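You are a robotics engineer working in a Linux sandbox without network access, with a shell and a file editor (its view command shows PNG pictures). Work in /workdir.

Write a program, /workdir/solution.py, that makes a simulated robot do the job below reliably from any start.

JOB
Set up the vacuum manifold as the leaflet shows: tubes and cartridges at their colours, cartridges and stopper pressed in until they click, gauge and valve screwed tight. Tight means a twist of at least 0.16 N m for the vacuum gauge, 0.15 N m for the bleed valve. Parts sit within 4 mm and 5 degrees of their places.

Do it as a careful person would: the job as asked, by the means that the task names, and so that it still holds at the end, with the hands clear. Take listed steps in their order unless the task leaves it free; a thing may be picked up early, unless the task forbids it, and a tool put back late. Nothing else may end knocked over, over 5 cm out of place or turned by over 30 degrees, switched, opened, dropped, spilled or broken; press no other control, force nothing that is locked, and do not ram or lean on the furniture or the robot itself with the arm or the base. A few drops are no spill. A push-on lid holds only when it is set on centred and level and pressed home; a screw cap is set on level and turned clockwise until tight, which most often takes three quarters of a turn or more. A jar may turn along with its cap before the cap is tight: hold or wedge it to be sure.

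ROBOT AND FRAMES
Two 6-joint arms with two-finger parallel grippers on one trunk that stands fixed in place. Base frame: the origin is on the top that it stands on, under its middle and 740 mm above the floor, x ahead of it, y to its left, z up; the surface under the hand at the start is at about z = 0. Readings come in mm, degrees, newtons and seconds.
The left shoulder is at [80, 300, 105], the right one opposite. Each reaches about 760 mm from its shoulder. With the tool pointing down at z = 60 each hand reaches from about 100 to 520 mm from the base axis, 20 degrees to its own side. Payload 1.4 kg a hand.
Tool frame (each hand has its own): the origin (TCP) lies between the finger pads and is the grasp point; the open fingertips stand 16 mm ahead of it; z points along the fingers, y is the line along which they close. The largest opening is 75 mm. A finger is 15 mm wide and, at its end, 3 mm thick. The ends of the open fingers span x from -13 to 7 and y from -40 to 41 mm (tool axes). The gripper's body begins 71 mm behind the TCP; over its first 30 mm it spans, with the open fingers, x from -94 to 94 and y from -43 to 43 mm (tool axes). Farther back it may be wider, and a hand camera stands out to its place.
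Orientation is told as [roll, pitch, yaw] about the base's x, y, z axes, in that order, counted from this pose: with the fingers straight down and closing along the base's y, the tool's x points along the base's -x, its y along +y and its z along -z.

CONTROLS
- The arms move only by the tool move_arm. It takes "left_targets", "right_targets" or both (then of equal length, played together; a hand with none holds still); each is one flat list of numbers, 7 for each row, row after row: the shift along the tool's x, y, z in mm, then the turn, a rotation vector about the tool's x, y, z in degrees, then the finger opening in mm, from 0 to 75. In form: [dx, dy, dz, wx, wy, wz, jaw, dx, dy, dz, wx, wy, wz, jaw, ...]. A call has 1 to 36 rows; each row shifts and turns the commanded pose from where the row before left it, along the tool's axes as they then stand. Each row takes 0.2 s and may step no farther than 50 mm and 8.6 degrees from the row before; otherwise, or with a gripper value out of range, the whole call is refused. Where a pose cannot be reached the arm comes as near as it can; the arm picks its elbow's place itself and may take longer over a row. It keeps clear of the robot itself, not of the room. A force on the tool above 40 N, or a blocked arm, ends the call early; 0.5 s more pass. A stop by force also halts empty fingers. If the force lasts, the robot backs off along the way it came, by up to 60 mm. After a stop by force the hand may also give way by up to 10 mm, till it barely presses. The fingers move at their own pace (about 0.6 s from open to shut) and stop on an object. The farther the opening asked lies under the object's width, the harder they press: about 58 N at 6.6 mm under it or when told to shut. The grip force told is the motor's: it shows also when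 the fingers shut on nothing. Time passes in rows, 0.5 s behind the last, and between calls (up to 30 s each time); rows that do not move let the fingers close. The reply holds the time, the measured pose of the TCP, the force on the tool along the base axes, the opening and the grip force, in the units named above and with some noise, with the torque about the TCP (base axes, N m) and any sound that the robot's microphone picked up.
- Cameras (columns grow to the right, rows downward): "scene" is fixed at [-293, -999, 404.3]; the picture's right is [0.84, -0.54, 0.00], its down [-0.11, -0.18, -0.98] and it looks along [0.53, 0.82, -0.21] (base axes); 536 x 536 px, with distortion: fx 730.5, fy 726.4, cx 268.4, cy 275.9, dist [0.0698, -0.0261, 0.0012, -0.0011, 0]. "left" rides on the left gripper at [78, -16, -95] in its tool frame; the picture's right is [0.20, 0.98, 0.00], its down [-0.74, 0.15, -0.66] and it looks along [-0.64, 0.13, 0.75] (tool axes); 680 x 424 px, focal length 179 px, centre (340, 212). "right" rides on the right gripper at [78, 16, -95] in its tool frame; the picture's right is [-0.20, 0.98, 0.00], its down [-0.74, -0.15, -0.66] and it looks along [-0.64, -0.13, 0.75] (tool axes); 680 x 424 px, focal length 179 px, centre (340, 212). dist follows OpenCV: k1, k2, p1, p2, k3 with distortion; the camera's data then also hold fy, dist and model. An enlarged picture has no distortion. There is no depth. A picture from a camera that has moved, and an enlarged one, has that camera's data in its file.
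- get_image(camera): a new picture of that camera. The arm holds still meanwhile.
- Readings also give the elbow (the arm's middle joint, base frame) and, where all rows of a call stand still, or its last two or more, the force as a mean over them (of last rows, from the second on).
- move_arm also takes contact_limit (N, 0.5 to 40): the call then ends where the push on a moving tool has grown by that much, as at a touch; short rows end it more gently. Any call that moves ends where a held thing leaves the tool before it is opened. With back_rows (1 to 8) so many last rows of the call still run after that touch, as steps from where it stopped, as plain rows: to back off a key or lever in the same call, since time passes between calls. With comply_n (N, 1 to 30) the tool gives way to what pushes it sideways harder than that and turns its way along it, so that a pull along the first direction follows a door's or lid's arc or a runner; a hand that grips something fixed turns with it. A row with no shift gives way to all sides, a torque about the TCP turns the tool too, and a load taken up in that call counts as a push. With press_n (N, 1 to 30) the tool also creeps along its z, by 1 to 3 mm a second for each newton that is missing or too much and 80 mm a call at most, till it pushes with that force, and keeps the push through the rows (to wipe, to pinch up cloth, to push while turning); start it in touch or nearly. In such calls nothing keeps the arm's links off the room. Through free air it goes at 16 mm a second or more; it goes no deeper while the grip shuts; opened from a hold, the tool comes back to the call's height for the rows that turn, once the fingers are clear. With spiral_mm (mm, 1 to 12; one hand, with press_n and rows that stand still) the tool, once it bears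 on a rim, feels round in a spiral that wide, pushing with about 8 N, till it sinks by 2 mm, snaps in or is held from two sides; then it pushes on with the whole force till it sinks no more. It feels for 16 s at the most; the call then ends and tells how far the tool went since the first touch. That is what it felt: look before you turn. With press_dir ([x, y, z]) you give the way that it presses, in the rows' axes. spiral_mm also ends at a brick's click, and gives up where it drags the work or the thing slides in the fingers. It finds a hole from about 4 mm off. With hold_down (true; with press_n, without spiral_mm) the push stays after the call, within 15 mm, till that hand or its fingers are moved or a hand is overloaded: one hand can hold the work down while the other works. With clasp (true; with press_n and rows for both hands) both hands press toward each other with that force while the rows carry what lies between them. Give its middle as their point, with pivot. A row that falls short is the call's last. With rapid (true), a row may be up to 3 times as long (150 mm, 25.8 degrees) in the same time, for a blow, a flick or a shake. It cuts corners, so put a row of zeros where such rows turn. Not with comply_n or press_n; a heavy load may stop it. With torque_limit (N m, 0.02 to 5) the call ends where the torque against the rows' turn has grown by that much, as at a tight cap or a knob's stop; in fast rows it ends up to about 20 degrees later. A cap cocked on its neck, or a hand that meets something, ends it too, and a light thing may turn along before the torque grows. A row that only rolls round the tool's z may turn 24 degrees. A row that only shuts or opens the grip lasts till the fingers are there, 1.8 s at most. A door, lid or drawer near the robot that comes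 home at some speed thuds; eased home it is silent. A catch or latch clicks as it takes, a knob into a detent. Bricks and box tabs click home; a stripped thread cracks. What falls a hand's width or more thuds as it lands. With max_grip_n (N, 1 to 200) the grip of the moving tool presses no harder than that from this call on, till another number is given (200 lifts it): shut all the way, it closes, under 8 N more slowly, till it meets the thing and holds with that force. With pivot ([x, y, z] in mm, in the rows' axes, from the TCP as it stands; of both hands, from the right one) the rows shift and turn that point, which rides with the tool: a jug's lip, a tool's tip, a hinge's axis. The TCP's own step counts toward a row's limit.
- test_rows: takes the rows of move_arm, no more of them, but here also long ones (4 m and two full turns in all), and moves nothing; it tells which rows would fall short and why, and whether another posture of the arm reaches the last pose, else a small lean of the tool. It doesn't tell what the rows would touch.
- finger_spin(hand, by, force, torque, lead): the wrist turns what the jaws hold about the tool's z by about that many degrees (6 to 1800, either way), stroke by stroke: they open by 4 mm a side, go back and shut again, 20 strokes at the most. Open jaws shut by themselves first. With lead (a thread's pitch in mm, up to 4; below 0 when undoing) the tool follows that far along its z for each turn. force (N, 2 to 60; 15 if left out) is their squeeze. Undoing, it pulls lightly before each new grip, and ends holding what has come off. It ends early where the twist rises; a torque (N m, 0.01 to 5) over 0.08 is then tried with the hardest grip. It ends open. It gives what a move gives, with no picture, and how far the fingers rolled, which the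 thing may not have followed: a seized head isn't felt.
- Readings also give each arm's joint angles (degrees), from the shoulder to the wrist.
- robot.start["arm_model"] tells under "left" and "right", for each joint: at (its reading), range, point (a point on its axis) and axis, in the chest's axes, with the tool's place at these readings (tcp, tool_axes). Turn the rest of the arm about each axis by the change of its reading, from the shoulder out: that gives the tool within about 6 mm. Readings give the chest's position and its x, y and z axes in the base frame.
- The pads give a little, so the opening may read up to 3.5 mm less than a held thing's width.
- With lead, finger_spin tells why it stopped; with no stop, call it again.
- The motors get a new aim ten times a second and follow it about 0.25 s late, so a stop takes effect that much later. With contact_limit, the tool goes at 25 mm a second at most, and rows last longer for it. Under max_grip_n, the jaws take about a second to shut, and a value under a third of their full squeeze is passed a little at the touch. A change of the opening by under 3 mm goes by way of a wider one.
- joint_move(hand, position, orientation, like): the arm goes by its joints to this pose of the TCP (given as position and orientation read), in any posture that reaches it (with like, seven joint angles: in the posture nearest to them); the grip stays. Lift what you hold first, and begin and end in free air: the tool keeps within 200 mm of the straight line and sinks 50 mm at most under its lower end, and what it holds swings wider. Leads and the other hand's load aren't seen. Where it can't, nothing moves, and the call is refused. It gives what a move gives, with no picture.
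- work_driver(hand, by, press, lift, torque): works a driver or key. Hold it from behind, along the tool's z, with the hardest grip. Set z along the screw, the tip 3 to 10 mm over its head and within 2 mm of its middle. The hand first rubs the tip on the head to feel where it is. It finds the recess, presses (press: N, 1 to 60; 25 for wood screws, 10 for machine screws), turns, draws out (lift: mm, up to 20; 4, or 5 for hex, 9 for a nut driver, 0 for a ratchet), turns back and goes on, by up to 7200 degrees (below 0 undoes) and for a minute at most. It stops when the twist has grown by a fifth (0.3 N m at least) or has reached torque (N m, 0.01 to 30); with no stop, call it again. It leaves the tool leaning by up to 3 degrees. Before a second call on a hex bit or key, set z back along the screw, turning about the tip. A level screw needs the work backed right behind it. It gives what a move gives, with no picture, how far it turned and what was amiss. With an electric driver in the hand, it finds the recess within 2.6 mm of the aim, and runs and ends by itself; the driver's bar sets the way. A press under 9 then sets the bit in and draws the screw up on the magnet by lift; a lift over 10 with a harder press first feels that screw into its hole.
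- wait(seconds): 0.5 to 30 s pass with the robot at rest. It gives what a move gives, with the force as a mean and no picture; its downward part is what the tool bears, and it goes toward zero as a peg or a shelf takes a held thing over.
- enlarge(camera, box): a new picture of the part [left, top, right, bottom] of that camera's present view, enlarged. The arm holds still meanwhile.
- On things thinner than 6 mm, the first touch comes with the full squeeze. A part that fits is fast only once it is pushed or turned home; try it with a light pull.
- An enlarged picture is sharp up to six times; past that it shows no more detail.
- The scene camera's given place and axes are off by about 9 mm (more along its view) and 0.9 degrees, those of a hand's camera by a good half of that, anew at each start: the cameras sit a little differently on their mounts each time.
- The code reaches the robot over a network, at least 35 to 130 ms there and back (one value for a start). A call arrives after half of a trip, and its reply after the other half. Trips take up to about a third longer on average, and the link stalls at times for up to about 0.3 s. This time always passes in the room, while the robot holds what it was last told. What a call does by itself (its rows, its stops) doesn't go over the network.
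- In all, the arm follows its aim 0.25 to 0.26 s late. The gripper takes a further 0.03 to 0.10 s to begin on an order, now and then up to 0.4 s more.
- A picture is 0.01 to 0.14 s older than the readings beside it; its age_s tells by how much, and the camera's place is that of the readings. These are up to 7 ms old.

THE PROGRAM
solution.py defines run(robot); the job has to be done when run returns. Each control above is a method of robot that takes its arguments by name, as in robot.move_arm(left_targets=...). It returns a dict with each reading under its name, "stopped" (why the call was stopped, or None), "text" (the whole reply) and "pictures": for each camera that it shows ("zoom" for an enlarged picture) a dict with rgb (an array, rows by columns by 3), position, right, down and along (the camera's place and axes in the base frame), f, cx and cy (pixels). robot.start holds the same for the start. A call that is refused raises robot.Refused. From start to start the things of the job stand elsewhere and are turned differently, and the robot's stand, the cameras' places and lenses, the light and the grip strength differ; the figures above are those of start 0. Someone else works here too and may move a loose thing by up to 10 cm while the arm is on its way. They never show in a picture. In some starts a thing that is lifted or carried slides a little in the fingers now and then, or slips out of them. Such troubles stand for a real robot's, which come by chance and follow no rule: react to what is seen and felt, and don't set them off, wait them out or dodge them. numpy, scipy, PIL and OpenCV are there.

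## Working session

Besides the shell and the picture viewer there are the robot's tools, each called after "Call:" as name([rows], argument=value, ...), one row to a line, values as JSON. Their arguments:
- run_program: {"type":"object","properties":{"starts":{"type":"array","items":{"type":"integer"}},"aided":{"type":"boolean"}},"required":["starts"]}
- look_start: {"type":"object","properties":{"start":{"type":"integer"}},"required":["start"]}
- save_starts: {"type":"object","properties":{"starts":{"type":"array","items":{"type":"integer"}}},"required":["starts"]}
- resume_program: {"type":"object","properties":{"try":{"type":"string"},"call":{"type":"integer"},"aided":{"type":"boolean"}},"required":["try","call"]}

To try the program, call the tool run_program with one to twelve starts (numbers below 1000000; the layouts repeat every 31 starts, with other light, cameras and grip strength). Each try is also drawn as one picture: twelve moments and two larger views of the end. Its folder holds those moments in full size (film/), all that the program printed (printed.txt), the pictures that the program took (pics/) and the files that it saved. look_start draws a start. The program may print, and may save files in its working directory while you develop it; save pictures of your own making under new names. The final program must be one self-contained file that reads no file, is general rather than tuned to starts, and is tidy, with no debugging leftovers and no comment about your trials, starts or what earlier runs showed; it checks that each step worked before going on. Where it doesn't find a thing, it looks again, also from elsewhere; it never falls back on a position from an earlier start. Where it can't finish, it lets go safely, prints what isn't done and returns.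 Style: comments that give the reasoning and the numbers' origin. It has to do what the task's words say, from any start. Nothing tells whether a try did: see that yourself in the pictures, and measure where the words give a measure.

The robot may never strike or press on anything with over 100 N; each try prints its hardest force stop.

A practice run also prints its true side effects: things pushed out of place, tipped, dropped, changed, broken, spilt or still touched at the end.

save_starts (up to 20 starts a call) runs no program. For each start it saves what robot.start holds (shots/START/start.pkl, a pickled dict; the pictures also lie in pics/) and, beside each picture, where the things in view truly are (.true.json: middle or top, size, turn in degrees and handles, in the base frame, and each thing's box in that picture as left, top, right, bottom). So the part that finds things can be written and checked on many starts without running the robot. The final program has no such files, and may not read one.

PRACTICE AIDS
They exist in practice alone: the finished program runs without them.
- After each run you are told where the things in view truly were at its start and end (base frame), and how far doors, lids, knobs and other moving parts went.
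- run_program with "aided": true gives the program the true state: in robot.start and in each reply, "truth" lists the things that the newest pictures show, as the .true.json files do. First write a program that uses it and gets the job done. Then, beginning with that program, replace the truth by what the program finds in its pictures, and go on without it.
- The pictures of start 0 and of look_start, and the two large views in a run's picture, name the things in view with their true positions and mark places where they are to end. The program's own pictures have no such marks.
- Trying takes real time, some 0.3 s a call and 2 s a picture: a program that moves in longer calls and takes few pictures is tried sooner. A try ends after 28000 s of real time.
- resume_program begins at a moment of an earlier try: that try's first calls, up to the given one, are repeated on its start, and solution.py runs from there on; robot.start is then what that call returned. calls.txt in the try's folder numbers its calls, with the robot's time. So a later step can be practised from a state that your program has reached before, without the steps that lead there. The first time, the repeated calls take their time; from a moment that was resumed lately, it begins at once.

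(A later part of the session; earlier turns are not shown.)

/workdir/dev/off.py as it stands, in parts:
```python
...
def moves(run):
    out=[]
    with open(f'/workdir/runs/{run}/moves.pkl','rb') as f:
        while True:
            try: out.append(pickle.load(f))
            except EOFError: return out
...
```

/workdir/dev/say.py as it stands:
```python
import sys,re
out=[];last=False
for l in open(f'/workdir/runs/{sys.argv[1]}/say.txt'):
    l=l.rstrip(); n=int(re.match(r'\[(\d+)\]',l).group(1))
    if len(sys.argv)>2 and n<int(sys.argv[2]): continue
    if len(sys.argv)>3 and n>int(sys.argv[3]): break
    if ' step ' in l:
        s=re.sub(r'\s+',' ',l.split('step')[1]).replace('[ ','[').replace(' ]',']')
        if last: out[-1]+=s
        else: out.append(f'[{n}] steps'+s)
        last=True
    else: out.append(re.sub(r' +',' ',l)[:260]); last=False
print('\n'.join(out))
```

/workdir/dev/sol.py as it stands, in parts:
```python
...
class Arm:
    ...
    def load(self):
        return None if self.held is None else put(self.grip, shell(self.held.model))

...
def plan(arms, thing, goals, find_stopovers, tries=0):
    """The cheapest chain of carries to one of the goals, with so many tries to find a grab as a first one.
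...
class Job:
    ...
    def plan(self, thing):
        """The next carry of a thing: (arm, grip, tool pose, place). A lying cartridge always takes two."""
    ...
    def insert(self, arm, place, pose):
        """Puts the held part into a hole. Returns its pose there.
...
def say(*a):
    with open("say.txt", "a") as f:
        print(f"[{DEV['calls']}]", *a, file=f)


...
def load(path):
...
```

```bash
cd /workdir; sed -n 420,820p src/g_find.py
```

```text
        elif kind in THREADS:
            holes = [((*THREADS[kind], LID_TOP - 10), 10.0)]
        elif kind == "cartridge":
            holes = [((x, PORT_Y, LID_TOP - 19 + SOCKET), 8.0)]
        else:
            holes = [((x, PORT_Y, LID_TOP - 19), 19.0) for x in (PORTS[5:] if kind == "stopper" else PORTS[:5])]
        return [(fixture, fixture.pose @ slide(*tip), depth) for tip, depth in holes]

    def tops(self):
        """The flat tops that a part could lie on, from the highest down: (thing, height)."""
        return sorted(((t, t.pose[2, 3] + top) for kind, top in TOPS.items() for t in self.room.of_kind(kind)),
                      key=lambda pair: -pair[1])

    def support(self, point):
        """Height of what lies under a point."""
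        return next((top for thing, top in self.tops()
                     if (abs(put(inv(thing.pose), point))[:2] < thing.model.bulk[0][1][:2]).all()), 0.0)

    def landing(self, shot, uv, height):
        """Where a pixel's sight line is so high above what lies under it."""
        for _, top in self.tops():
            if self.support(shot.on_plane(uv, top + height)) == top:
                return shot.on_plane(uv, top + height)
        return shot.on_plane(uv, height)

    def seeds(self, shots):
        """Patches like those of the missing parts that no known thing explains: [paint, place, views]."""
        patches = [PARTS[key][0].patch for key in self.missing()]
        known = [put(t.pose, p) for t in self.room.things if t.kind not in LANDMARKS for p in t.model.pieces]
        known += [put(t.pose, corners((x - 13, y - 7, z), (x + 13, y + 7, z + 1))) for t in self.room.things
                  if t.kind in ("lid", "rack") for (x, y, z), _ in t.model.marks]
        fixtures = [put(t.pose, p) for t, _ in self.tops() for p in t.model.pieces]
        seeds = []
        for shot in shots:
            explained, grey = shot.robot | silhouette(shot, known, 3), silhouette(shot, fixtures, 2)
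            ground = cv2.blur((shot.mask("table") | grey).astype("f"), (int(shot.f / 6),) * 2)
            for paint in {patch[0] for patch in patches}:
                for uv, area in zip(*shot.blobs(paint, 8, grey if paint in ("black", "white") else None)):
                    place = self.landing(shot, uv, 10)
                    local = put(inv(shot.cam), place)
                    size = area * (local[2] / shot.f) ** 2 * local[2] / norm(local)
                    if (any(p == paint and 0.3 < size / usual < 2 for p, _, usual in patches)
                            and not shot.sample(explained, uv) and shot.sample(ground, uv) > 0.35
                            and norm(local) < 2.2 * shot.cam[2, 3] and self.room.open_at(place)):
                        same = [s for s in seeds if s[0] == paint and norm(s[1] - place) < 17]
                        if same:
                            same[0][1] += (place - same[0][1]) / (same[0][2] + 1)
                            same[0][2] += 1
                        else:
                            seeds.append([paint, place, 1])
            shot.cache.clear()
        return sorted(seeds, key=lambda s: -s[2])

    def patches(self, shot, model, place, reach):
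        """The pixels of the two largest patches of a part's paint that show near a place."""
        uv, area = shot.blobs(model.patch[0], shot.f ** 2 / 54000)
        gaps = norm(shot.on_plane(uv, place[2]) - place, axis=1)
        return [uv[k] for k in np.argsort(-area) if gaps[k] < reach][:2]

    def plausible(self, thing):
        """Whether a new thing is clear of the known ones."""
        return thing.middle[2] > self.support(thing.middle) and all(
            norm(t.middle - thing.middle) > 10 for t in self.room.things)

    def identify(self, shot, key, place=None):
        """Seeks a part in a picture: standing in a hole, or lying near the place. Returns it and its fit, or None."""
        model, found = PARTS[key][0], []
        for fixture, pose, depth in self.holes(key[0]) + [s for s in self.sockets(*key) if s[0].done]:
            if self.room.vacant(pose) and shot.sees(put(pose, [(0, 0, model.length * 0.7)]), 10)[0] and (
                    paint_score(model, shot, pose) > 0.3 if model.paints else True):
                found.append((fit_part(model, shot, [pose], 4, seated=True), fixture, depth))
        for uv in self.patches(shot, model, place, 30) if place is not None else ():
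            guesses = np.concatenate([spun(model, rest, lambda z: self.landing(shot, uv, z), 30) for rest in model.rests])
            if model.paints:
                guesses = guesses[np.argsort(-paint_score(model, shot, guesses))[:14]]
            found.append((fit_part(model, shot, guesses, 9, loose=2), None, 0.0))
        for fit, fixture, depth in sorted(found, key=lambda f: -f[0].good - 0.5 * f[0].paint)[:2]:
            self.show(f"{key}", model, shot, fit)  #dbg
            thing = Thing(key[0], model, fit.pose, key[1])
            thing.seat, thing.depth = fixture, depth
            if convincing(fit, fixture is not None and key[1] is not None) and self.plausible(thing):
                return thing, fit
        return None

    def identify_propped(self, shots, key, place):
        """Seeks a part in any attitude: it may lean on something, or lie on top of it. That takes two pictures."""
        model, fits = PARTS[key][0], []
        skin, bulk = shell(model), [b for t, _ in self.tops() for b in t.bulk()]
        tilts = turn(Y, np.arange(0, 181, 15))
        rests = slide(np.outer(-put(tilts, skin)[..., 2].min(1), Z)) @ tilts
        for first, second in (shots, shots[::-1]):
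            guesses = []
            for uv, top in itertools.product(self.patches(first, model, place, 45), {0.0, *(top for _, top in self.tops())}):
                poses = np.concatenate([spun(model, rest, lambda z: first.on_plane(uv, top + z), 24) for rest in rests])
                points = put(poses, skin[::3])
                gaps = bulk_distance(points.reshape(-1, 3), np.zeros(points[..., 0].size), bulk).reshape(len(poses), -1).min(1)
                guesses += list(poses[(gaps > -7) & ((gaps < 4) | (top == 0))])
            if model.paints and guesses:
                scores = sum(paint_score(model, shot, np.array(guesses)) for shot in shots)
                guesses = [guesses[k] for k in np.argsort(-scores)[:40]]
            tries = sorted((shifted(model, first, g, 9 * scale_at(first, g), 3) for g in guesses), key=lambda t: -t[0])
            tries = [(score + more, pose) for score, pose in tries[:16] for more, pose in [ranged(model, first, second, pose)]]
            for _, pose in sorted(tries, key=lambda t: -t[0])[:4]:
                fit = refine(model, shots, pose, pose, sigmas(5, 5, 5, 10, 10, 10), rest_axes(model, pose), (10, 8, 6, 4, 3, 2, 2))
                fit.paint = np.mean([paints_shown(model, shot, fit.pose) for shot in shots])
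                fits.append(fit)
        for fit in sorted(fits, key=lambda f: -f.good - 0.5 * f.paint)[:1]:
            for shot in shots: self.show(f"propped {key}", model, shot, fit)  #dbg
            thing = Thing(key[0], model, fit.pose, key[1])
            if fit.count > 150 and convincing(fit) and self.plausible(thing):
                return thing, fit
        return None

    def nearest_arm(self, place):
        return min([a for a in self.arms if a.held is None] or self.arms, key=lambda a: norm(place - arm_base(a.side)))

    def close_up(self, points, before, along, fixture=None):
        """An enlarged picture of the points, taken along about that line and from another side than before; or None."""
        arm = self.nearest_arm(points.mean(0))
        ray = points.mean(0) - (arm.tool @ arm.eye)[:3, 3]
        if before or self.in_view(arm, points) < 1 or norm(ray) > 340 or angle_between(ray, along) > 30:
            try:
                self.look_at(arm, points, 220, before, along)
            except Trouble:
                return None
        if fixture is not None:  # measured from the same posture, its holes are where they show
            self.check_large(arm, fixture, 12)
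        before.append((arm.tool @ arm.eye)[:3, 3])
        return self.screen(arm.zoom(points, 5))

    def search_holes(self, fixture, place, keys, spread, views):
        """Looks for the missing parts among keys in a fixture's holes. Their bands show from the front, not from above."""
        points, before = place + corners((-spread, -spread, 0), (spread, spread, 15)), []
        for _ in range(views):
            shot = self.close_up(points, before, unit(X - Z), fixture) if set(keys) & set(self.missing()) else None
            for key in keys if shot else ():
                shot.pale = 0.55 if fixture.seat else 1.0
                found = self.identify(shot, key) if key in self.missing() else None
                self.room.things += found[:1] if found else ()

    def search_place(self, place, keys, views):
        """Looks for one of the parts among keys that lies at a place. Next to a large thing it may not lie flat."""
        points, before, shots, best = place + corners((-60, -60, 0), (60, 60, 15)), [], [], []
        cramped = bulk_distance(place[None], np.zeros(1), [b for t in self.room.things if t.kind in LANDMARKS
                                                           for b in t.bulk()], 100)[0] < 35
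        for _ in range(max(views, 2 * cramped)):
            shots += filter(None, [self.close_up(points, before, -Z)])
            for key in keys if shots else ():
                best += filter(None, [self.identify(shots[-1], key, place)])
                if len(shots) > 1 and not any(fit.good > 0.8 for _, fit in best):
                    best += filter(None, [self.identify_propped(shots[-2:], key, place)])
                if any(fit.good > 0.8 for _, fit in best):
                    break
            if any(fit.good > 0.8 or not cramped or len(shots) > 1 for _, fit in best):
                break
        self.room.things += [thing for thing, _ in sorted(best, key=lambda pair: -pair[1].good)[:1]]

    def follow_seeds(self, shots, views):
        """Looks closely at each patch that could be a missing part."""
        for paint, place, count in self.seeds(shots):
            keys = [key for key in self.missing() if PARTS[key][0].patch[0] == paint]
            taken = bulk_distance(place[None], np.zeros(1), [b for t in self.room.things if t.kind not in LANDMARKS
                                                             for b in t.bulk()])[0] < 4
            if keys and not taken and min(norm(place - arm_base(a.side)) for a in self.arms) < 740:
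                say("seed", paint, place.round(), count)  #dbg
                self.search_place(place, keys[::-1], views)

    def find_parts(self, shots, views):
        """Looks into the fixtures' holes, then at each patch that could be a missing part."""
        for kinds, height in ((("tube",), 80), (("cartridge",), 55), (("gauge", "valve"), 30)):
            holes = [hole for kind in kinds for hole in self.holes(kind)]
            if holes:
                self.search_holes(holes[0][0], np.mean([pose[:3, 3] for _, pose, _ in holes], 0) + height * Z,
                                  [key for key in PARTS if key[0] in kinds], 100, views + (kinds[0] == "tube"))
        self.room.chart(self.overview)
        self.follow_seeds(shots, views)

    def find_all(self):
        """Surveys the table until everything is found, each time from more sides."""
        for views in (1, 2, 3):
            tiles = self.sweep() if self.overview else self.survey()
            if self.room.one("tank") is None and self.calibration.sightings:
                self.acquaint(self.room.things)
                self.recalibrate(self.overview)
                self.room.chart(self.overview)
                self.find_tank()
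                self.acquaint(self.room.of_kind("tank"), 560)
                self.recalibrate(self.overview + tiles)
            self.find_parts(tiles, views)
            self.recalibrate(self.overview)
            self.room.chart(self.overview)
            if not self.missing() and all(self.room.one(kind) for kind in LANDMARKS):
                return
            print("missing", self.missing(), [k for k in LANDMARKS if not self.room.one(k)])  #dbg

    # Things that have been moved or dropped

    def look_again(self, thing):
        """Looks at a thing's place from up to two other sides. Returns whether it is there."""
        arm = self.nearest_arm(thing.middle)
        before, large = [(arm.tool @ arm.eye)[:3, 3]], thing.kind in LANDMARKS
        points = put(thing.pose, np.vstack(thing.model.pieces)[::3])
        for _ in range(2):
            try:
                self.look_at(arm, points, 260 if large else 190, before, -Z if thing.seat is None else unit(X - 1.5 * Z))
            except Trouble:
                break
            before.append((arm.tool @ arm.eye)[:3, 3])
            if self.check(arm, thing, 12):
                thing.fresh = True
                return True
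        return False

    def look_around(self, place, before):
        """A picture of all within 140 mm of a place, from a new side."""
        arm, points = self.nearest_arm(place), place + corners((-140, -140, 0), (140, 140, 1))
        self.look_at(arm, place + (points - place) * 0.7, 300, before)
        shot = arm.zoom(points, 0)
        shot.robot = arm.robot_mask(shot)
        before.append(shot.cam[:3, 3])
        return arm, shot

    def search_large(self, thing):
        """Finds a large thing again by its marks."""
        before, tank = [], self.room.one("tank")
        for _ in range(3):
            arm, shot = self.look_around(thing.middle * (1, 1, 0), before)
            for seat, z in ((None, 0.0), (tank, IN_TANK[thing.kind])):
                for guess in poses_from_marks(thing.model, shot, z):
                    fit = fit_landmark(thing.model, shot, guess, 10)
                    if fit.good > 0.6 and (seat is None or norm(fit.pose[:2, 3] - tank.pose[:2, 3]) < 40):
                        self.relocate(thing, levelled(fit.pose, z))
                        thing.landmark, thing.seat, thing.depth = None, seat, seat and TANK_TOP - z or 0.0
                        if self.check_large(arm, thing) or self.look_again(thing):
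                            return self.room.chart(self.overview + [shot])

    def refind(self, thing, dropped):
        """Finds a thing again: at its place, around it, then anywhere."""
        seat = thing.seat
        if seat is not None and seat.kind != "tank" and not self.look_again(seat):
            self.search_large(seat)
        if not dropped and self.look_again(thing):
            return self.acquaint([thing], 560)
        if thing.kind == "tank":
            self.room.things.remove(thing)
            self.overview = []
            self.find_all()
            self.room.things += [thing] * (self.room.one("tank") is None)
            return None
        if thing.kind in LANDMARKS:
            self.search_large(thing)
            thing.done &= thing.seat is not None
            return self.follow_rack()
        self.room.things.remove(thing)
        place, key, before = thing.middle * (1, 1, 0), (thing.kind, thing.colour), []
        place[2] = self.support(place) + 10
        for fixture, pose, _ in self.holes(thing.kind) + self.sockets(*key):
            if norm(pose[:2, 3] - thing.pose[:2, 3]) < 12:  # it may have slid into the hole under it
                self.search_holes(fixture, put(pose, (0, 0, thing.model.length - 20)), [key], 40, 2)
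        for views in (1, 2):
            if key in self.missing():
                self.search_place(place, [key], views)
            if key in self.missing():
                with contextlib.suppress(Trouble):
                    self.follow_seeds([self.look_around(place, before)[1]], views)
        if key in self.missing():
            self.find_all()

    # Things that are being worked with

    def check_large(self, arm, thing, slack=6.0):
        """Measures a large thing anew from where the hand is. Returns its fit, or None if it does not show there."""
        seen = self.sight(arm, thing, slack)
        if not seen:
            return None
        shot, fit = seen
        if thing.landmark is not None and norm(put(fit.pose, fit.points) - put(thing.pose, fit.points), axis=1).mean() < 5:
            self.calibration.add(shot, thing.landmark, fit)
            residual = self.recalibrate()[-1]
            say("   residual", residual.round(1))  #dbg
            if residual < 6.5:
                return fit
            self.calibration.sightings.pop()
        if fit.count > 0.25 * sum(map(len, thing.model.points)):  # it has been moved
            height = thing.pose[2, 3] if thing.landmark is None else self.calibration.heights[thing.landmark]
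            say("   anew", thing.name, fit.pose[:3, 3] - thing.pose[:3, 3])  #dbg
            self.relocate(thing, levelled(fit.pose, height))
            self.register(thing, height)
            self.calibration.add(shot, thing.landmark, fit)
            self.follow_rack()
        self.recalibrate()
        return fit

    def follow_rack(self):
        """The rack in the tank shows better than the tank does: if it has been moved by more than its play, so has that."""
        tank, rack = self.room.one("tank"), self.room.one("rack")
        if rack is not None and rack.done and norm(rack.pose[:2, 3] - tank.pose[:2, 3]) > 12:
            tank.pose = levelled(rack.pose, 0)
            self.register(tank, 0.0)

    def check(self, arm, thing, slack=6.0):
        """Measures a resting thing anew from where the hand is. Returns whether it is still there."""
        if thing.kind in LANDMARKS:
            return bool(self.check_large(arm, thing, slack))
        seated = thing.seat is not None and bool(self.check_large(arm, thing.seat, slack))
        shot = self.screen(arm.zoom(bounds(thing.model, thing.pose), slack + 6), thing)
        guesses, banded = [thing.pose], seated and thing.colour is not None
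        shot.pale = 0.55 if thing.seat is not None and thing.colour else 1.0
        if thing.seat is None and abs(thing.pose[2, 2]) < 0.8:
            axes = rest_axes(thing.model, thing.pose)
            guesses += [axes @ turn(Z, a) @ inv(axes) @ thing.pose for a in (-7, 7)]
        elif thing.kind == "stopcock":
            guesses += [thing.pose @ turn(Z, a) for a in (-9, 9)]
        fit = fit_part(thing.model, shot, guesses, slack, 2.0, seated)
        if thing.kind == "stopcock":
            poses = fit.pose @ turn(Z, vec(0, 180))
            evidence = [lever_evidence(thing.model, shot, pose) for pose in poses]
            say("   lever", np.round(evidence, 1), "yaw", round(heading(fit.pose[:3, 0]), 1))  #dbg
            fit.pose = poses[int(evidence[1] > evidence[0] + 1)]
            fit.paint = max(fit.paint, float(paint_score(thing.model, shot, fit.pose)))
        self.show(thing.name, thing.model, shot, fit)  #dbg
        there = convincing(fit, banded, expected=True)
        if there:
            say("   moved by", fit.pose[:3, 3] - thing.pose[:3, 3], "tilt", angle_between(fit.pose[:3, 2], thing.pose[:3, 2]).round(1))  #dbg
            thing.pose = fit.pose
        return there

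    def check_grip(self, arm, shot=None):
        """Measures how the held thing sits in the fingers. Returns whether it shows there.

        Fits that agree are averaged; one that tells of a slip has to be clearly the better one.
        """
        thing, tool, point = arm.held, arm.tool, arm.choice.point
        if isinstance(arm.choice, Grab):  # it may sit anyhow, and is only laid down again
            return False
        shot = shot or self.screen(arm.zoom(bounds(thing.model, tool @ arm.grip), 8), thing)
        # The pads fix it along y; it can slide along them and swing between them.
        axes, before, fits = tool @ slide(point), tool @ arm.grips[0], []
        large = thing.kind in LANDMARKS
        spread = sigmas(1.2, 0.5, 1.2, 1, 3, 4) if large else sigmas(1.2, 0.5, 1.2, 1, 0.9, 1.5)

        def change(fit):
            box = bounds(thing.model, EYE)
            return norm(put(fit.pose, box) - put(tool @ arm.grip, box), axis=1).max() * bool(arm.grips[1:])

        def worth(fit):
            """A swing shows at the tip, and hardly anywhere else."""
            return (fit.good * min(fit.count / 100, 1) + 0.35 * fit.tip * (not large) - min(0.02 * change(fit), 0.12)
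                    - np.dot((0.004, 0.012), np.minimum(distance(fit.pose, before), (10, 6))))

        for swings, slips, count in (((0, -1.7, 1.7, -3.5, 3.5, -5.5, 5.5), (0,), 7),
                                     ((0, -3, 3, -7, 7, -11, 11, -16, 16, -21, 21, -27, 27, -34, 34), (0, 3, -3, -7, -12), 6)):
            guesses = [axes @ turn(Y, a) @ inv(axes) @ before @ slide(0, 0, d) for a in swings for d in slips]
            tries = sorted((shifted(thing.model, shot, g, 8) + (g,) for g in guesses), key=lambda t: -t[0])
            fits += [refine(thing.model, [shot], start, guess, spread, axes, (6, 4, 3, 2, 2))
                     for _, start, guess in [(0, tool @ arm.grip, tool @ arm.grip)] + tries[:count]]
            best = max(fits, key=worth)
            if best.good > 0.7 and (large or best.tip > 0.4):
                break
        self.show("held " + thing.name, thing.model, shot, best)  #dbg
        if best.count < 25 or best.good < 0.5:
            return False
        delta = log6(slide(-point) @ inv(tool) @ best.pose @ inv(arm.grip) @ slide(point))  #dbg
        say("   grip changed", delta[:3], np.degrees(delta[3:]), "t", round(best.tip, 2), "tip", best.pose[:3, 3] - put(tool, arm.grip[:3, 3]), "SLIP" * int(change(best) > 3))  #dbg
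        seen = inv(tool) @ best.pose
        arm.grips = [seen, seen] if change(best) > 3 else arm.grips + [seen]
        arm.grip = seen @ exp6(log6(inv(seen) @ np.array(arm.grips[1:])).mean(0))
        thing.pose = tool @ arm.grip
        return True

    def take_aim(self, arm, seat, pose):
        """Measures the held part and its hole in one close picture. Returns the pose as it shows there."""
        thing = arm.held
        under = [t for t in self.room.of_kind("stopcock")
                 if thing.kind == "cartridge" and t.seat is seat and norm(t.pose[:2, 3] - pose[:2, 3]) < 6]
        points = np.vstack([bounds(thing.model, thing.pose), put(pose, corners((-25, -25, -25 * len(under)), (25, 25, 0)))])
        shot = self.screen(arm.zoom(points, 6), thing, seat, *under)
        self.check_grip(arm, shot)
        shot.screens += [hull(put(inv(shot.cam) @ thing.pose, piece)) for piece in thing.model.pieces]
        fit = refine(seat.model, [shot], seat.pose, seat.pose, sigmas(1, 1, 0.7, 0.25, 0.25, 0.4), reaches=(6, 4, 3, 2, 2))
        if fit.good < 0.8:  # it is farther off than that fit reaches
            start = shifted(seat.model, shot, seat.pose, 7 * shot.f / norm(pose[:3, 3] - shot.cam[:3, 3]))[1]
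            other = refine(seat.model, [shot], start, seat.pose, sigmas(2.5, 2.5, 1.5, 0.5, 0.5, 1))
            fit = other if other.good > fit.good + 0.04 else fit
        self.show("aim " + seat.name, seat.model, shot, fit)  #dbg
        if fit.count > 40 and fit.good < 0.45:
            raise Lost(seat, "does not show under the " + thing.name)
        seen = fit.pose @ inv(seat.pose) @ pose if fit.good > 0.6 else pose
        say("   aim changed", seen[:3, 3] - pose[:3, 3])  #dbg
        shot.screens += [planes @ inv(seat.pose) @ shot.cam for planes in seat.model.solids]
        for stopcock in under:  # it stands a little loosely in its port
            guess = frame(stopcock.pose[:3, :3], seen[:3, 3] - SOCKET * Z)
            start = shifted(stopcock.model, shot, guess, 4, 1)[1]
            fit = refine(stopcock.model, [shot], start, guess, sigmas(0.6, 0.6, 0.4, 0.4, 0.4, 3), reaches=(4, 3, 2, 2))
            self.show("aim stopcock", stopcock.model, shot, fit)  #dbg
            say("   socket changed", put(fit.pose, SOCKET * Z) - seen[:3, 3])  #dbg
            if fit.count > 40 and fit.good < 0.4:
                raise Lost(stopcock, "does not show under the " + thing.name)
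            if fit.count > 20 and fit.good > 0.55:
                seen = frame(seen[:3, :3], put(fit.pose, SOCKET * Z))
        return seen
```

```bash
cd /workdir; cat dev/ed.py | head -30; cat src/y_dev.py | head -119; cat src/z_dev.py; cat /tmp/w/t11.py
```

```text
def sub(path,a,b,count=1):
    if '/' not in path: path=f'/workdir/src/{path}.py'
    t=open(path).read()
    assert t.count(a)>=1,(path,a[:60])
    assert count!=1 or t.count(a)==1,('multi',path,a[:60])
    open(path,'w').write(t.replace(a,b))
def between(path,a,b,new):
    path=f'/workdir/src/{path}.py'; s=open(path).read()
    i=s.index(a); j=s.index(b,i) if b else len(s)
    open(path,'w').write(s[:i]+new+s[j:])
import pickle, time, os, sys
np.set_printoptions(precision=1, suppress=True, linewidth=200)
DEV = {"n": 0, "calls": 0, "t0": time.process_time(), "shots": [], "verbose": False}


def say(*a):
    with open("say.txt", "a") as f:
        print(f"[{DEV['calls']}]", *a, file=f)


def _log(self, shot, picture):
    DEV["n"] += 1
    shot.number = DEV["n"]
    os.makedirs("log", exist_ok=True)
    meta = {k: v for k, v in picture.items() if k != "rgb"}
    pickle.dump(dict(meta=meta, side=shot.side, q=shot.q, cam=shot.cam, gains=shot.gains, screens=shot.screens, eye=self.eye, tool=self.tool,
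                     width=self.width, other=self.other.q, truth=DEV.get("truth"), png=cv2.imencode(".png", picture["rgb"])[1]), open(f"log/{shot.number:04d}.pkl", "wb"))


def _note(self, reply, options):
    DEV["last"] = reply
    with open("moves.pkl", "ab") as f:
        pickle.dump(dict(call=DEV["calls"], side=self.side, command=self.command, read=self.read, q=self.q, force=self.force, torque=self.torque,
                         options=options, stopped=reply["stopped"], held=self.held and self.held.kind, width=self.width), f)
    if reply["stopped"] or DEV["verbose"] or "reach" in reply["text"] or "heard" in reply["text"]:
        keep = [l for l in reply["text"].split("\n") if not l.startswith(("left_", "right_", "chest", "time", "left joints", "right joints"))]
        e = log6(frame(np.eye(3), -self.command[:3, 3]) @ self.read @ inv(frame(self.command[:3, :3], np.zeros(3))))
        say(f"   [{reply['time']:.0f}s {self.name[0]} {' '.join(k[:5] + str(v) for k, v in options.items() if k != 'press_dir')}] F", self.force, "T", self.torque.round(2).tolist(), "e", e[:3], np.degrees(e[3:]), "w", self.width, " | ".join(keep)[:300])


def _show(self, name, model, shot, fit):
    im = np.ascontiguousarray(shot.rgb[..., ::-1])
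    points, uv, normals = outline(model, shot, fit.pose)
    if len(points):
        e, g = snap(shot.layer(model.layer), uv, normals, 2)
        for p, a, b in zip(uv, e, g):
            cv2.circle(im, tuple((p * 16).round().astype(int).tolist()), 14, (0, 255, 0) if abs(a) < 1 and b > model.faint else (0, 0, 255), -1, cv2.LINE_AA, 4)
    text = f"{shot.number} {name} g{fit.good:.2f} n{fit.count} p{getattr(fit, 'paint', 0):.2f}"
    cv2.putText(im, text, (4, 20), 0, .7, (0, 255, 255), 2)
    os.makedirs("fit", exist_ok=True)
    cv2.imwrite(f"fit/{shot.number:04d}_{''.join(c for c in name if c.isalnum())}.jpg", im)
    say("  fit", text, fit.pose[:3, 3])


Arm.log, Arm.note, Finder.show = _log, _note, _show


WALL = {}


class Counted:
    def __init__(self, robot):
        self.robot, self.start, self.Refused = robot, robot.start, robot.Refused

    def __getattr__(self, name):
        def call(**kw):
            DEV["calls"] += 1
            t = time.time()
            try:
                reply = getattr(self.robot, name)(**kw)
                DEV["truth"] = reply.get("truth")
                return reply
            finally:
                w = WALL.setdefault(name, [0, 0.0, 0])
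                w[0] += 1; w[1] += time.time() - t; w[2] += len(kw.get("left_targets", kw.get("right_targets", []))) // 7
        return call


def dump(job, name, loud=True, light=False):
    robots = [a.robot for a in job.arms]
    keep = job.finder.overview
    clutter = job.room.clutter
    if light: job.finder.overview, job.room.clutter = [], None
    for a in job.arms:
        a.robot = None
    for s in job.finder.overview:
        s.cache.clear()
    import copyreg, io
    class P(pickle.Pickler):
        def reducer_override(self, o):
            if type(o).__name__ in CLASSES and not isinstance(o, type):
                return (str, (type(o).__name__,), None) if False else (_blank, (type(o).__name__,), o.__dict__)
            return NotImplemented
        def persistent_id(self, o):
            return "blank" if o is _blank else MODELS.get(id(o))
    with open(f"{name}.pkl", "wb") as f:
        P(f).dump((job, DEV["calls"], DEV["n"]))
    for a, r in zip(job.arms, robots):
        a.robot = r
    job.finder.overview, job.room.clutter = keep, clutter
    say('CHECKPOINT', name)
    if loud: print(f"CHECKPOINT {name} call {DEV['calls']} cpu {time.process_time() - DEV['t0']:.0f}", {k: (v[0], round(v[1]), v[2]) for k, v in WALL.items()} if name == "end" else "")


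def _blank(name):
    return object.__new__(globals()[name])


CLASSES = ("Job", "Arm", "Finder", "Room", "Thing", "Calibration", "Shot", "Fit", "Model", "Grip", "Grab", "Place")
MODELS = {**{id(m): f"L{k}" for k, m in LANDMARKS.items()}, **{id(m): f"P{k}" for k, (m, _) in PARTS.items()}}


def load(path):
    table = {"blank": _blank, **{f"L{k}": m for k, m in LANDMARKS.items()}, **{f"P{k}": m for k, (m, _) in PARTS.items()}}
    class U(pickle.Unpickler):
        def persistent_load(self, key):
            return table[key]
    out = U(open(path, "rb")).load()
    job = out[0]
    if job.room.clutter is None: job.room.fill_clutter()
    job.room.__dict__.setdefault("board", np.zeros(GRID.shape[:2], bool))
    job.__dict__.setdefault("goes", collections.Counter()); job.__dict__.setdefault("presses", collections.Counter())
    for a in job.arms:
        for k, v in dict(certainty=np.zeros((6, 6)), clicked=False, crowded=False, choice=None, closed=0, squeeze=0, grips=[]).items(): a.__dict__.setdefault(k, v)
    for s in job.finder.overview:
        s.__dict__.setdefault("known", False); s.__dict__.setdefault("pale", 1.0)
    for t in job.room.things:
        t.__dict__.setdefault("fresh", False); t.__dict__.setdefault("tried", [])
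    return out
import resource, traceback


def resume(robot, path):
    job, DEV["calls"], DEV["n"] = load(path)
    for a in job.arms:
        a.robot = robot
    return job


def _skip(job, thing, trouble):
    if "no grip takes" in str(trouble) and len(thing.tried) > 1:
        print(DEV["calls"], "SKIP", trouble, thing.middle.round())
        dump(job, f"skip{DEV['calls']}", False)
        if thing.kind in ("rack", "lid"):
            raise Trouble("skip")
        thing.done = True
        return True


def _mark(job, thing):
    if thing.done and not any(not t.done for k in STEPS if thing.kind in k for t in job.room.things if t.kind in k):
        dump(job, thing.kind if thing.kind in ("rack", "tube", "lid", "cartridge") else "screws" if thing.kind in THREADS else "cocks", False)
    elif not any(a.held for a in job.arms):
        dump(job, f"c{DEV['calls']}", False, light=True)


def _cap(job):
    troubles = open("say.txt", "a+"); troubles.seek(0); troubles = troubles.read().count("TROUBLE")
    if DEV["calls"] > CAP[0] or troubles > CAP[1]:
        raise Trouble(f"dev cap: {DEV['calls']} calls, {troubles} troubles")


def _contact(job, arm, pose):
    thing = arm.held
    if thing.kind in LANDMARKS: return
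    seat = job.room.one("lid")
    shot = arm.zoom(np.vstack([put(thing.pose, corners((-14, -14, -4), (14, 14, 20)))]), 2)
    job.finder.screen(shot, thing, seat)
    job.finder.show("contact " + thing.name, thing.model, shot, refine(thing.model, [shot], thing.pose, thing.pose, sigmas(.01, .01, .01, .01, .01, .01), reaches=(2,)))
    say("   contact at", thing.pose[:3, 3] - pose[:3, 3], "toward", unit(((arm.tool @ arm.eye)[:3, 3] - thing.pose[:3, 3]) * (1, 1, 0)).round(2).tolist(), "tilt", thing.pose[:2, 2] * 57.3)


CAP = 1800, 12
DEV.update(contact=_contact, skip=_skip, mark=_mark, cap=_cap)
exec(open("/workdir/dev/conf.py").read())


def run(robot):
    robot = Counted(robot)
    job = None
    try:
        if RESUME:
            job = resume(robot, RESUME)
        else:
            job = Job(robot)
            job.prepare()
            dump(job, "found")
        if not SURVEY:
            job.assemble()
    except (Trouble, robot.Refused) as trouble:
        print("stopped:", trouble)
    except Exception:
        traceback.print_exc(file=sys.stdout)
    dump(job, "end")
    if not SURVEY:
        job.withdraw()
        print("not done:", job.undone(), "rss", resource.getrusage(0).ru_maxrss // 1000)
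import sys,pickle,glob
import numpy as np
np.set_printoptions(precision=1,suppress=True)
run=sys.argv[1]; last={}
for f in sorted(glob.glob(f'/workdir/runs/{run}/log/*.pkl')):
    d=pickle.load(open(f,'rb'))
    for t in d['truth'] or []:
        if ('stopcock' in t['name'] and 135<t['centre'][2]<143) or 'lid' in t['name'] and t['centre'][2]>130:
            k=(t['name'],round(t['centre'][1]/34)) if 'stop' in t['name'] else 'lid'
            v=np.r_[t['centre'],t['yaw']]
            if k not in last or abs(v-last[k]).max()>0.9: print(f[-8:-4],k,v); last[k]=v
```

```bash
cd /workdir; for s in 0 1 2 3 5 9 11; do echo == $s; ls runs/031_start$s | grep -v '^c[0-9]' | tr '\n' ' '; echo; python3 dev/say.py 031_start$s 0 9999 | grep 'REVIEW stopcock' | tail -5 | cut -c1-120; done 2>&1 | head -70
```

```text
== 0
calls.txt cartridge.pkl cocks.pkl end.pkl film film.png fit found.pkl lid.pkl log moves.pkl pics printed.txt rack.pkl say.txt screws.pkl solution.py tube.pkl 
[1268] REVIEW stopcock [ 16.3 -19.3 0.5] 0.4 -1.4
[1270] REVIEW stopcock [ 50.7 -18.3 -1.3] 0.5 -0.5
[1272] REVIEW stopcock [-17.5 -19.3 0.1] 0.3 -0.7
[1276] REVIEW stopcock [-85.3 -19.2 -0.7] 0.3 -0.8
[1282] REVIEW stopcock [-51.5 -18.6 -1.3] 0.2 0.6
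== 1
calls.txt cartridge.pkl cocks.pkl end.pkl film film.png fit found.pkl lid.pkl log moves.pkl pics printed.txt rack.pkl say.txt screws.pkl solution.py tube.pkl 
[1193] REVIEW stopcock [-51.4 -19.8 0.1] 0.4 0.0
[1195] REVIEW stopcock [ 16.1 -19.4 -0.1] 0.2 0.2
[1197] REVIEW stopcock [ 50.1 -18.8 -0.7] 0.1 -0.0
[1201] REVIEW stopcock [-17.7 -19.6 0.2] 0.2 -1.1
[1205] REVIEW stopcock [-85.2 -19.1 -0.9] 0.2 -1.5
== 2
calls.txt cartridge.pkl cocks.pkl end.pkl film film.png fit found.pkl lid.pkl log moves.pkl pics printed.txt rack.pkl say.txt screws.pkl solution.py tube.pkl 
[1051] REVIEW stopcock [ 50.4 -19.4 -0.3] 0.1 0.2
[1053] REVIEW stopcock [-50.9 -19.4 -0.4] 0.1 -3.4
[1055] REVIEW stopcock [-17.2 -19.9 0.6] 0.3 -0.4
[1057] REVIEW stopcock [ 16.4 -19.5 0.2] 0.2 2.3
[1061] REVIEW stopcock [-84.8 -19.3 -0.5] 0.3 0.0
== 3
calls.txt cocks.pkl end.pkl film film.png fit found.pkl lid.pkl log moves.pkl pics printed.txt rack.pkl say.txt screws.pkl solution.py tube.pkl 
[954] REVIEW stopcock [ 51.7 -19. -0.9] 0.4 0.2
[956] REVIEW stopcock [-16.2 -19.2 -0.5] 0.3 1.5
[958] REVIEW stopcock [-50.2 -19. -0.7] 0.4 -1.0
[965] REVIEW stopcock [-84.9 -19.1 -0.6] 0.1 -0.0
[967] REVIEW stopcock [ 17. -18.8 -1.1] 0.2 -0.3
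== 5
calls.txt cartridge.pkl cocks.pkl end.pkl film film.png fit found.pkl lid.pkl log moves.pkl pics printed.txt rack.pkl say.txt screws.pkl solution.py tube.pkl 
[1246] REVIEW stopcock [-84.8 -18.9 -1.2] 0.1 -0.6
[1248] REVIEW stopcock [-16.7 -19. -1.2] 0.3 0.3
[1250] REVIEW stopcock [ 17.4 -19.3 -0.7] 0.4 0.7
[1252] REVIEW stopcock [-50.8 -19.1 -1. ] 0.1 1.6
[1258] REVIEW stopcock [ 51. -19.2 -0.5] 0.3 0.2
== 9
calls.txt cartridge.pkl cocks.pkl end.pkl film film.png fit found.pkl lid.pkl log moves.pkl pics printed.txt rack.pkl say.txt screws.pkl solution.py tube.pkl 
[1143] REVIEW stopcock [-16.9 -19.5 -0.5] 0.1 -3.6
[1145] REVIEW stopcock [ 51. -18.5 -1.7] 0.2 0.7
[1147] REVIEW stopcock [-85.2 -19. -0.9] 0.3 0.6
[1157] REVIEW stopcock [-50.8 -19.5 -0.4] 0.1 -0.7
[1159] REVIEW stopcock [ 16.7 -19.6 -0.2] 0.2 -1.7
== 11
calls.txt cartridge.pkl cocks.pkl end.pkl film film.png fit found.pkl lid.pkl log moves.pkl pics printed.txt rack.pkl say.txt screws.pkl solution.py tube.pkl 
[1038] REVIEW stopcock [ 50.6 -19.1 -0.9] 0.1 1.0
[1042] REVIEW stopcock [ 16.5 -18.9 -0.8] 0.3 1.7
[1044] REVIEW stopcock [-84.8 -18.9 -0.9] 0.5 1.7
[1048] REVIEW stopcock [-17.3 -18.9 -1.1] 0.4 0.6
[1062] REVIEW stopcock [-50.9 -21.7 0. ] 0.1 0.7
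```

```bash
cd /workdir; python3 /tmp/w/t11.py 031_start9 | tail -14; python3 dev/say.py 031_start9 1000 1145 | grep -v "step\|fit \|residual" | cut -c1-190 | head -90
```

```text
0227 ('stopcock', 5) [309. 158. 140. -89.]
0234 ('stopcock', 9) [309. 294. 140. -40.]
0238 ('stopcock', 9) [309. 295. 140. -90.]
0257 ('stopcock', 6) [309. 193. 140.  30.]
0261 ('stopcock', 6) [309. 192. 140. -88.]
0270 ('stopcock', 8) [309. 260. 140.  20.]
0273 lid [328. 210. 138. -90.]
0273 ('stopcock', 8) [309. 260. 140. -72.]
0277 ('stopcock', 8) [310. 260. 140. -90.]
0306 ('stopcock', 6) [309. 192. 140. -89.]
0317 lid [328. 209. 138. -90.]
0317 ('stopcock', 7) [309. 226. 140. -86.]
0326 ('stopcock', 8) [309. 260. 140. -89.]
0335 ('stopcock', 5) [309. 159. 140. -90.]
[1003] closed 14.6 of 15.5 grip 37.0
[1005] grip changed [-0.8 0.2 -0.9] [ 0. -0.1 0.4] t 0.67 tip [ 0.7 -0.1 1. ]
[1007] grip changed [-0.2 -0.1 0. ] [ 0. -0.3 -0. ] t 0.89 tip [ 0.2 0.1 -0.2]
[1014] moved by [ 3.8 -1. 1.3] tilt 1.7
[1014] left green cartridge [ 3.7 -0.7 1.9]
[1014] CHECKPOINT c1014
[1014] plan green cartridge 15.1 hops 1 left slant 62 w 15.5 24.5 first 0.6
[1017] moved by [-0.3 0.6 -0.6] tilt 0.2
[1023] closed 14.7 of 15.5 grip 36.3
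[1025] grip changed [-0.4 -0.1 0.1] [ 0. 1. -0.2] t 1.0 tip [0.2 0.3 0.5]
[1027] grip changed [ 0.1 0. -0. ] [-0. -1.7 0.2] t 0.73 tip [ 1. -0.4 -0. ]
[1031] grip changed [-0.1 -0.2 0.1] [-0.1 0.4 0.4] t 0.87 tip [-0.1 0.1 0.1]
[1031] aim changed [ 0.3 -0.7 -0.2]
[1031] socket changed [-0.3 0.5 -0. ]
[1035] push 2 [ 1.8 0. -1.2] [ 0. -1.5 6.3] False
[1036] push 3 [ 3. -0.3 -0.7] [-1.8 -1. 8.8] False
[1037] [1620s l ] F [-2.9 0.3 11.8] T [0.07, 0.0, 0.02] e [15.8 -4.2 20.7] [-1.3 -6.1 -0.9] w 14.7 heard: snap
[1037] push 4.5 [ 2.6 -1.2 -3.7] [-2.9 0.3 11.8] True
[1042] moved by [ 0.2 0.6 -1.9] tilt 0.2
[1042] left green cartridge [ 0.3 0.6 -2. ]
[1042] CHECKPOINT c1042
[1042] plan yellow cartridge 26.9 hops 2 left slant 0 w 0 24.0 first 4.9
[1044] moved by [-0.1 0.9 1. ] tilt 1.9
[1050] closed 3.0 of 0 grip 37.0
[1062] moved by [ 0.5 -6.5 1.6] tilt 1.3
[1062] left yellow cartridge [ 0.1 -7.7 1.2]
[1062] CHECKPOINT c1062
[1062] plan yellow cartridge 16.0 hops 1 left slant 62 w 15.5 24.5 first 0.5
[1064] moved by [-1.5 -0.6 0.1] tilt 0.4
[1070] closed 14.8 of 15.5 grip 35.9
[1072] grip changed [-0. 0.1 -0.1] [ 0.1 0.7 -0.3] t 1.0 tip [ 0. -0.1 0.6]
[1074] grip changed [-0.2 -0. 0. ] [-0. 0.1 0.2] t 0.6 tip [0. 0.1 0.2]
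[1078] grip changed [-0.4 -0.5 0.4] [ 0.3 0.7 -1.2] t 0.69 tip [ 0. -1.3 0.2]
[1078] aim changed [0. 0. 0.2]
[1078] socket changed [-0.2 -0.3 -0.1]
[1082] push 2 [ 2.2 -1.4 -1.7] [-0.5 0.8 4.6] False
[1083] push 3 [ 3.1 -1.3 -1.2] [-2.3 0.4 6.7] False
[1084] [1707s l ] F [ 0. 1.5 12. ] T [-0.01, 0.02, -0.01] e [18. -4.3 23.6] [-1.9 -6.8 0.3] w 14.6 heard: snap
[1084] push 4.5 [ 3.7 -1.7 -3.4] [ 0. 1.5 12. ] True
[1088] anew lid [ 0.1 -1.2 -2. ]
[1089] moved by [ 0. 0.4 -0.9] tilt 1.3
[1089] left yellow cartridge [ 0.7 -0.9 -1.9]
[1089] CHECKPOINT c1089
[1089] plan purple cartridge 20.8 hops 2 left slant 0 w 0 74.0 first 6.7
[1091] moved by [-2.4 1.2 -0.5] tilt 0.2
[1097] closed 67.5 of 0 grip 35.7
[1107] moved by [-1.9 3.4 0.9] tilt 1.6
[1107] left purple cartridge [-2.2 3.6 0.7]
[1107] CHECKPOINT c1107
[1107] plan purple cartridge 8.0 hops 1 left slant -42 w 15.5 24.5 first 0.5
[1109] moved by [ 0.1 -2.9 -0.6] tilt 0.7
[1115] closed 14.4 of 15.5 grip 32.7
[1117] grip changed [-0.2 -0.2 0.2] [-0. -0.1 -0.1] t 0.0 tip [0.3 0.1 0.1]
[1120] grip changed [-0.1 0.2 -0.1] [ 0. -0.3 0. ] t 0.0 tip [-0.3 -0.2 -0. ]
[1124] grip changed [-0.1 0.2 -0. ] [-0.1 -0.2 -0.1] t 0.0 tip [-0.1 -0.3 -0. ]
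[1124] aim changed [0.4 0.5 0.1]
[1124] socket changed [ 0.1 -0. -1. ]
[1128] push 2 [2.5 2.1 1.4] [-1.6 2.1 5.5] False
[1129] [1785s l ] F [-1.1 -2.2 7.7] T [0.09, -0.06, -0.03] e [ 5.6 1.8 11.6] [ 0.9 -4. 0.4] w 14.4 heard: snap
[1129] push 3 [2.3 2.5 0.4] [-1.1 -2.2 7.7] True
[1134] moved by [-0.7 -0.4 -0. ] tilt 2.9
[1134] left purple cartridge [-0.8 -0.9 -0. ]
[1134] CHECKPOINT cartridge
[1137] moved by [0. 0.9 1.6] tilt 0.1
[1137] REVIEW red cartridge [-85.1 -19.1 40.7] 1.9
[1139] moved by [0.2 0.4 0.7] tilt 0.0
[1139] REVIEW blue cartridge [ 16.6 -18.7 40.3] 1.4
[1141] moved by [-0. 0.1 -0. ] tilt 0.1
[1141] REVIEW valve [75.6 23.9 7.2] 0.4
[1143] lever [2.6 0. ] yaw -86.5
[1143] moved by [0. 0.4 0.8] tilt 0.2
[1143] REVIEW stopcock [-16.9 -19.5 -0.5] 0.1 -3.6
[1145] lever [2.6 0. ] yaw -90.8
[1145] moved by [0.2 0.5 0.3] tilt 0.2
[1145] REVIEW stopcock [ 51. -18.5 -1.7] 0.2 0.7
```

```bash
cd /workdir; cat > /tmp/w/t30.py <<'E'
import sys,pickle,re,numpy as np
sys.path.insert(0,'/workdir/dev')
from scipy.spatial.transform import Rotation as R
np.set_printoptions(precision=1,suppress=True,linewidth=200)
for run in sys.argv[1:]:
    f=open(f'/workdir/runs/{run}/moves.pkl','rb'); M=[]
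    while True:
        try: M.append(pickle.load(f))
        except EOFError: break
    M={m['call']:m for m in M}
    L=open(f'/workdir/runs/{run}/say.txt').read().splitlines()
    last=None
    for i,l in enumerate(L):
        c=int(l[1:l.index(']')]) if l.startswith('[') else None
        if 'socket changed' in l: last=c
        if 'plan' in l: plan=l
        m=re.search(r'left (\w+) cartridge',l)
        if m and last and c-last<25 and 'hops' not in l:
            ms=[M[k] for k in range(last,c) if k in M]
            ref=ms[2]['read']
            print(run,m.group(1),plan.split('hops')[1][:22],[round(float(np.degrees(R.from_matrix(x['read'][:3,:3]@ref[:3,:3].T).as_rotvec())[2]),1) for x in ms[2:]])
            last=None
E
python3 /tmp/w/t30.py 031_start9 031_start2 031_start3; for s in 2 3; do python3 /tmp/w/t11.py 031_start$s | tail -9; done
```

```text
031_start9 red  1 left slant 37.5 w 2 [0.0, -0.2, -0.1, -0.1, -0.2, -0.2, -0.1]
031_start9 blue  1 left slant 37.5 w 2 [0.0, -0.1, -0.1, -0.1, 0.1, 0.3]
031_start9 green  1 left slant 62 w 15. [0.0, 0.4, 0.2, -0.0, 0.0, 0.2, 0.6]
031_start9 yellow  1 left slant 62 w 15. [0.0, -0.5, -0.4, -0.5, -0.2, -0.2, -0.5]
031_start9 purple  1 left slant -42 w 15 [0.0, 0.1, 0.1, 0.3, 0.1, -0.1]
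031_start2 red  1 right slant 37.5 w  [0.0, 0.2, 0.2, 0.2, 0.2, 0.6]
031_start2 blue  1 right slant 37.5 w  [0.0, 0.4, 0.3, 0.4, 0.3, 0.7]
031_start2 purple  1 right slant 37.5 w  [0.0, -0.1, -0.0, -0.1, -0.1, -0.4]
031_start2 yellow  1 right slant -42 w 1 [0.0, 0.0, 0.0, 0.0, 0.1, 0.5]
031_start2 green  1 left slant -42 w 15 [0.0, 0.1, 0.0, 0.4, 0.1, -0.1]
031_start3 blue  1 left slant 37.5 w 2 [0.0, -0.2, 0.1, -0.0, 0.1, 0.2]
031_start3 purple  1 left slant -42 w 15 [0.0, 0.2, 0.2, 0.3, 0.3, 0.5, 0.4]
0211 ('stopcock', 1) [309.  26. 140. -90.]
0222 ('stopcock', 0) [309.  -8. 140.  -9.]
0226 ('stopcock', 0) [309.  -8. 140. -92.]
0235 ('stopcock', 3) [309.  94. 140. -10.]
0239 ('stopcock', 3) [310.  94. 140. -93.]
0243 ('stopcock', 3) [309.  94. 140. -90.]
0297 ('stopcock', 2) [309.  60. 140. -87.]
0297 ('stopcock', 1) [310.  26. 140. -90.]
0314 ('stopcock', 1) [309.  26. 140. -89.]
0278 lid [328. 210. 138. -90.]
0278 ('stopcock', 8) [309. 261. 140. -90.]
0278 ('stopcock', 9) [309. 295. 140. -90.]
0278 ('stopcock', 6) [309. 193. 140. -89.]
0278 ('stopcock', 5) [309. 159. 140. -90.]
0312 ('stopcock', 8) [309. 261. 140. -86.]
0326 ('stopcock', 8) [309. 261. 140. -85.]
0326 ('stopcock', 7) [309. 227. 140. -91.]
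0326 ('stopcock', 9) [309. 295. 140. -89.]
```

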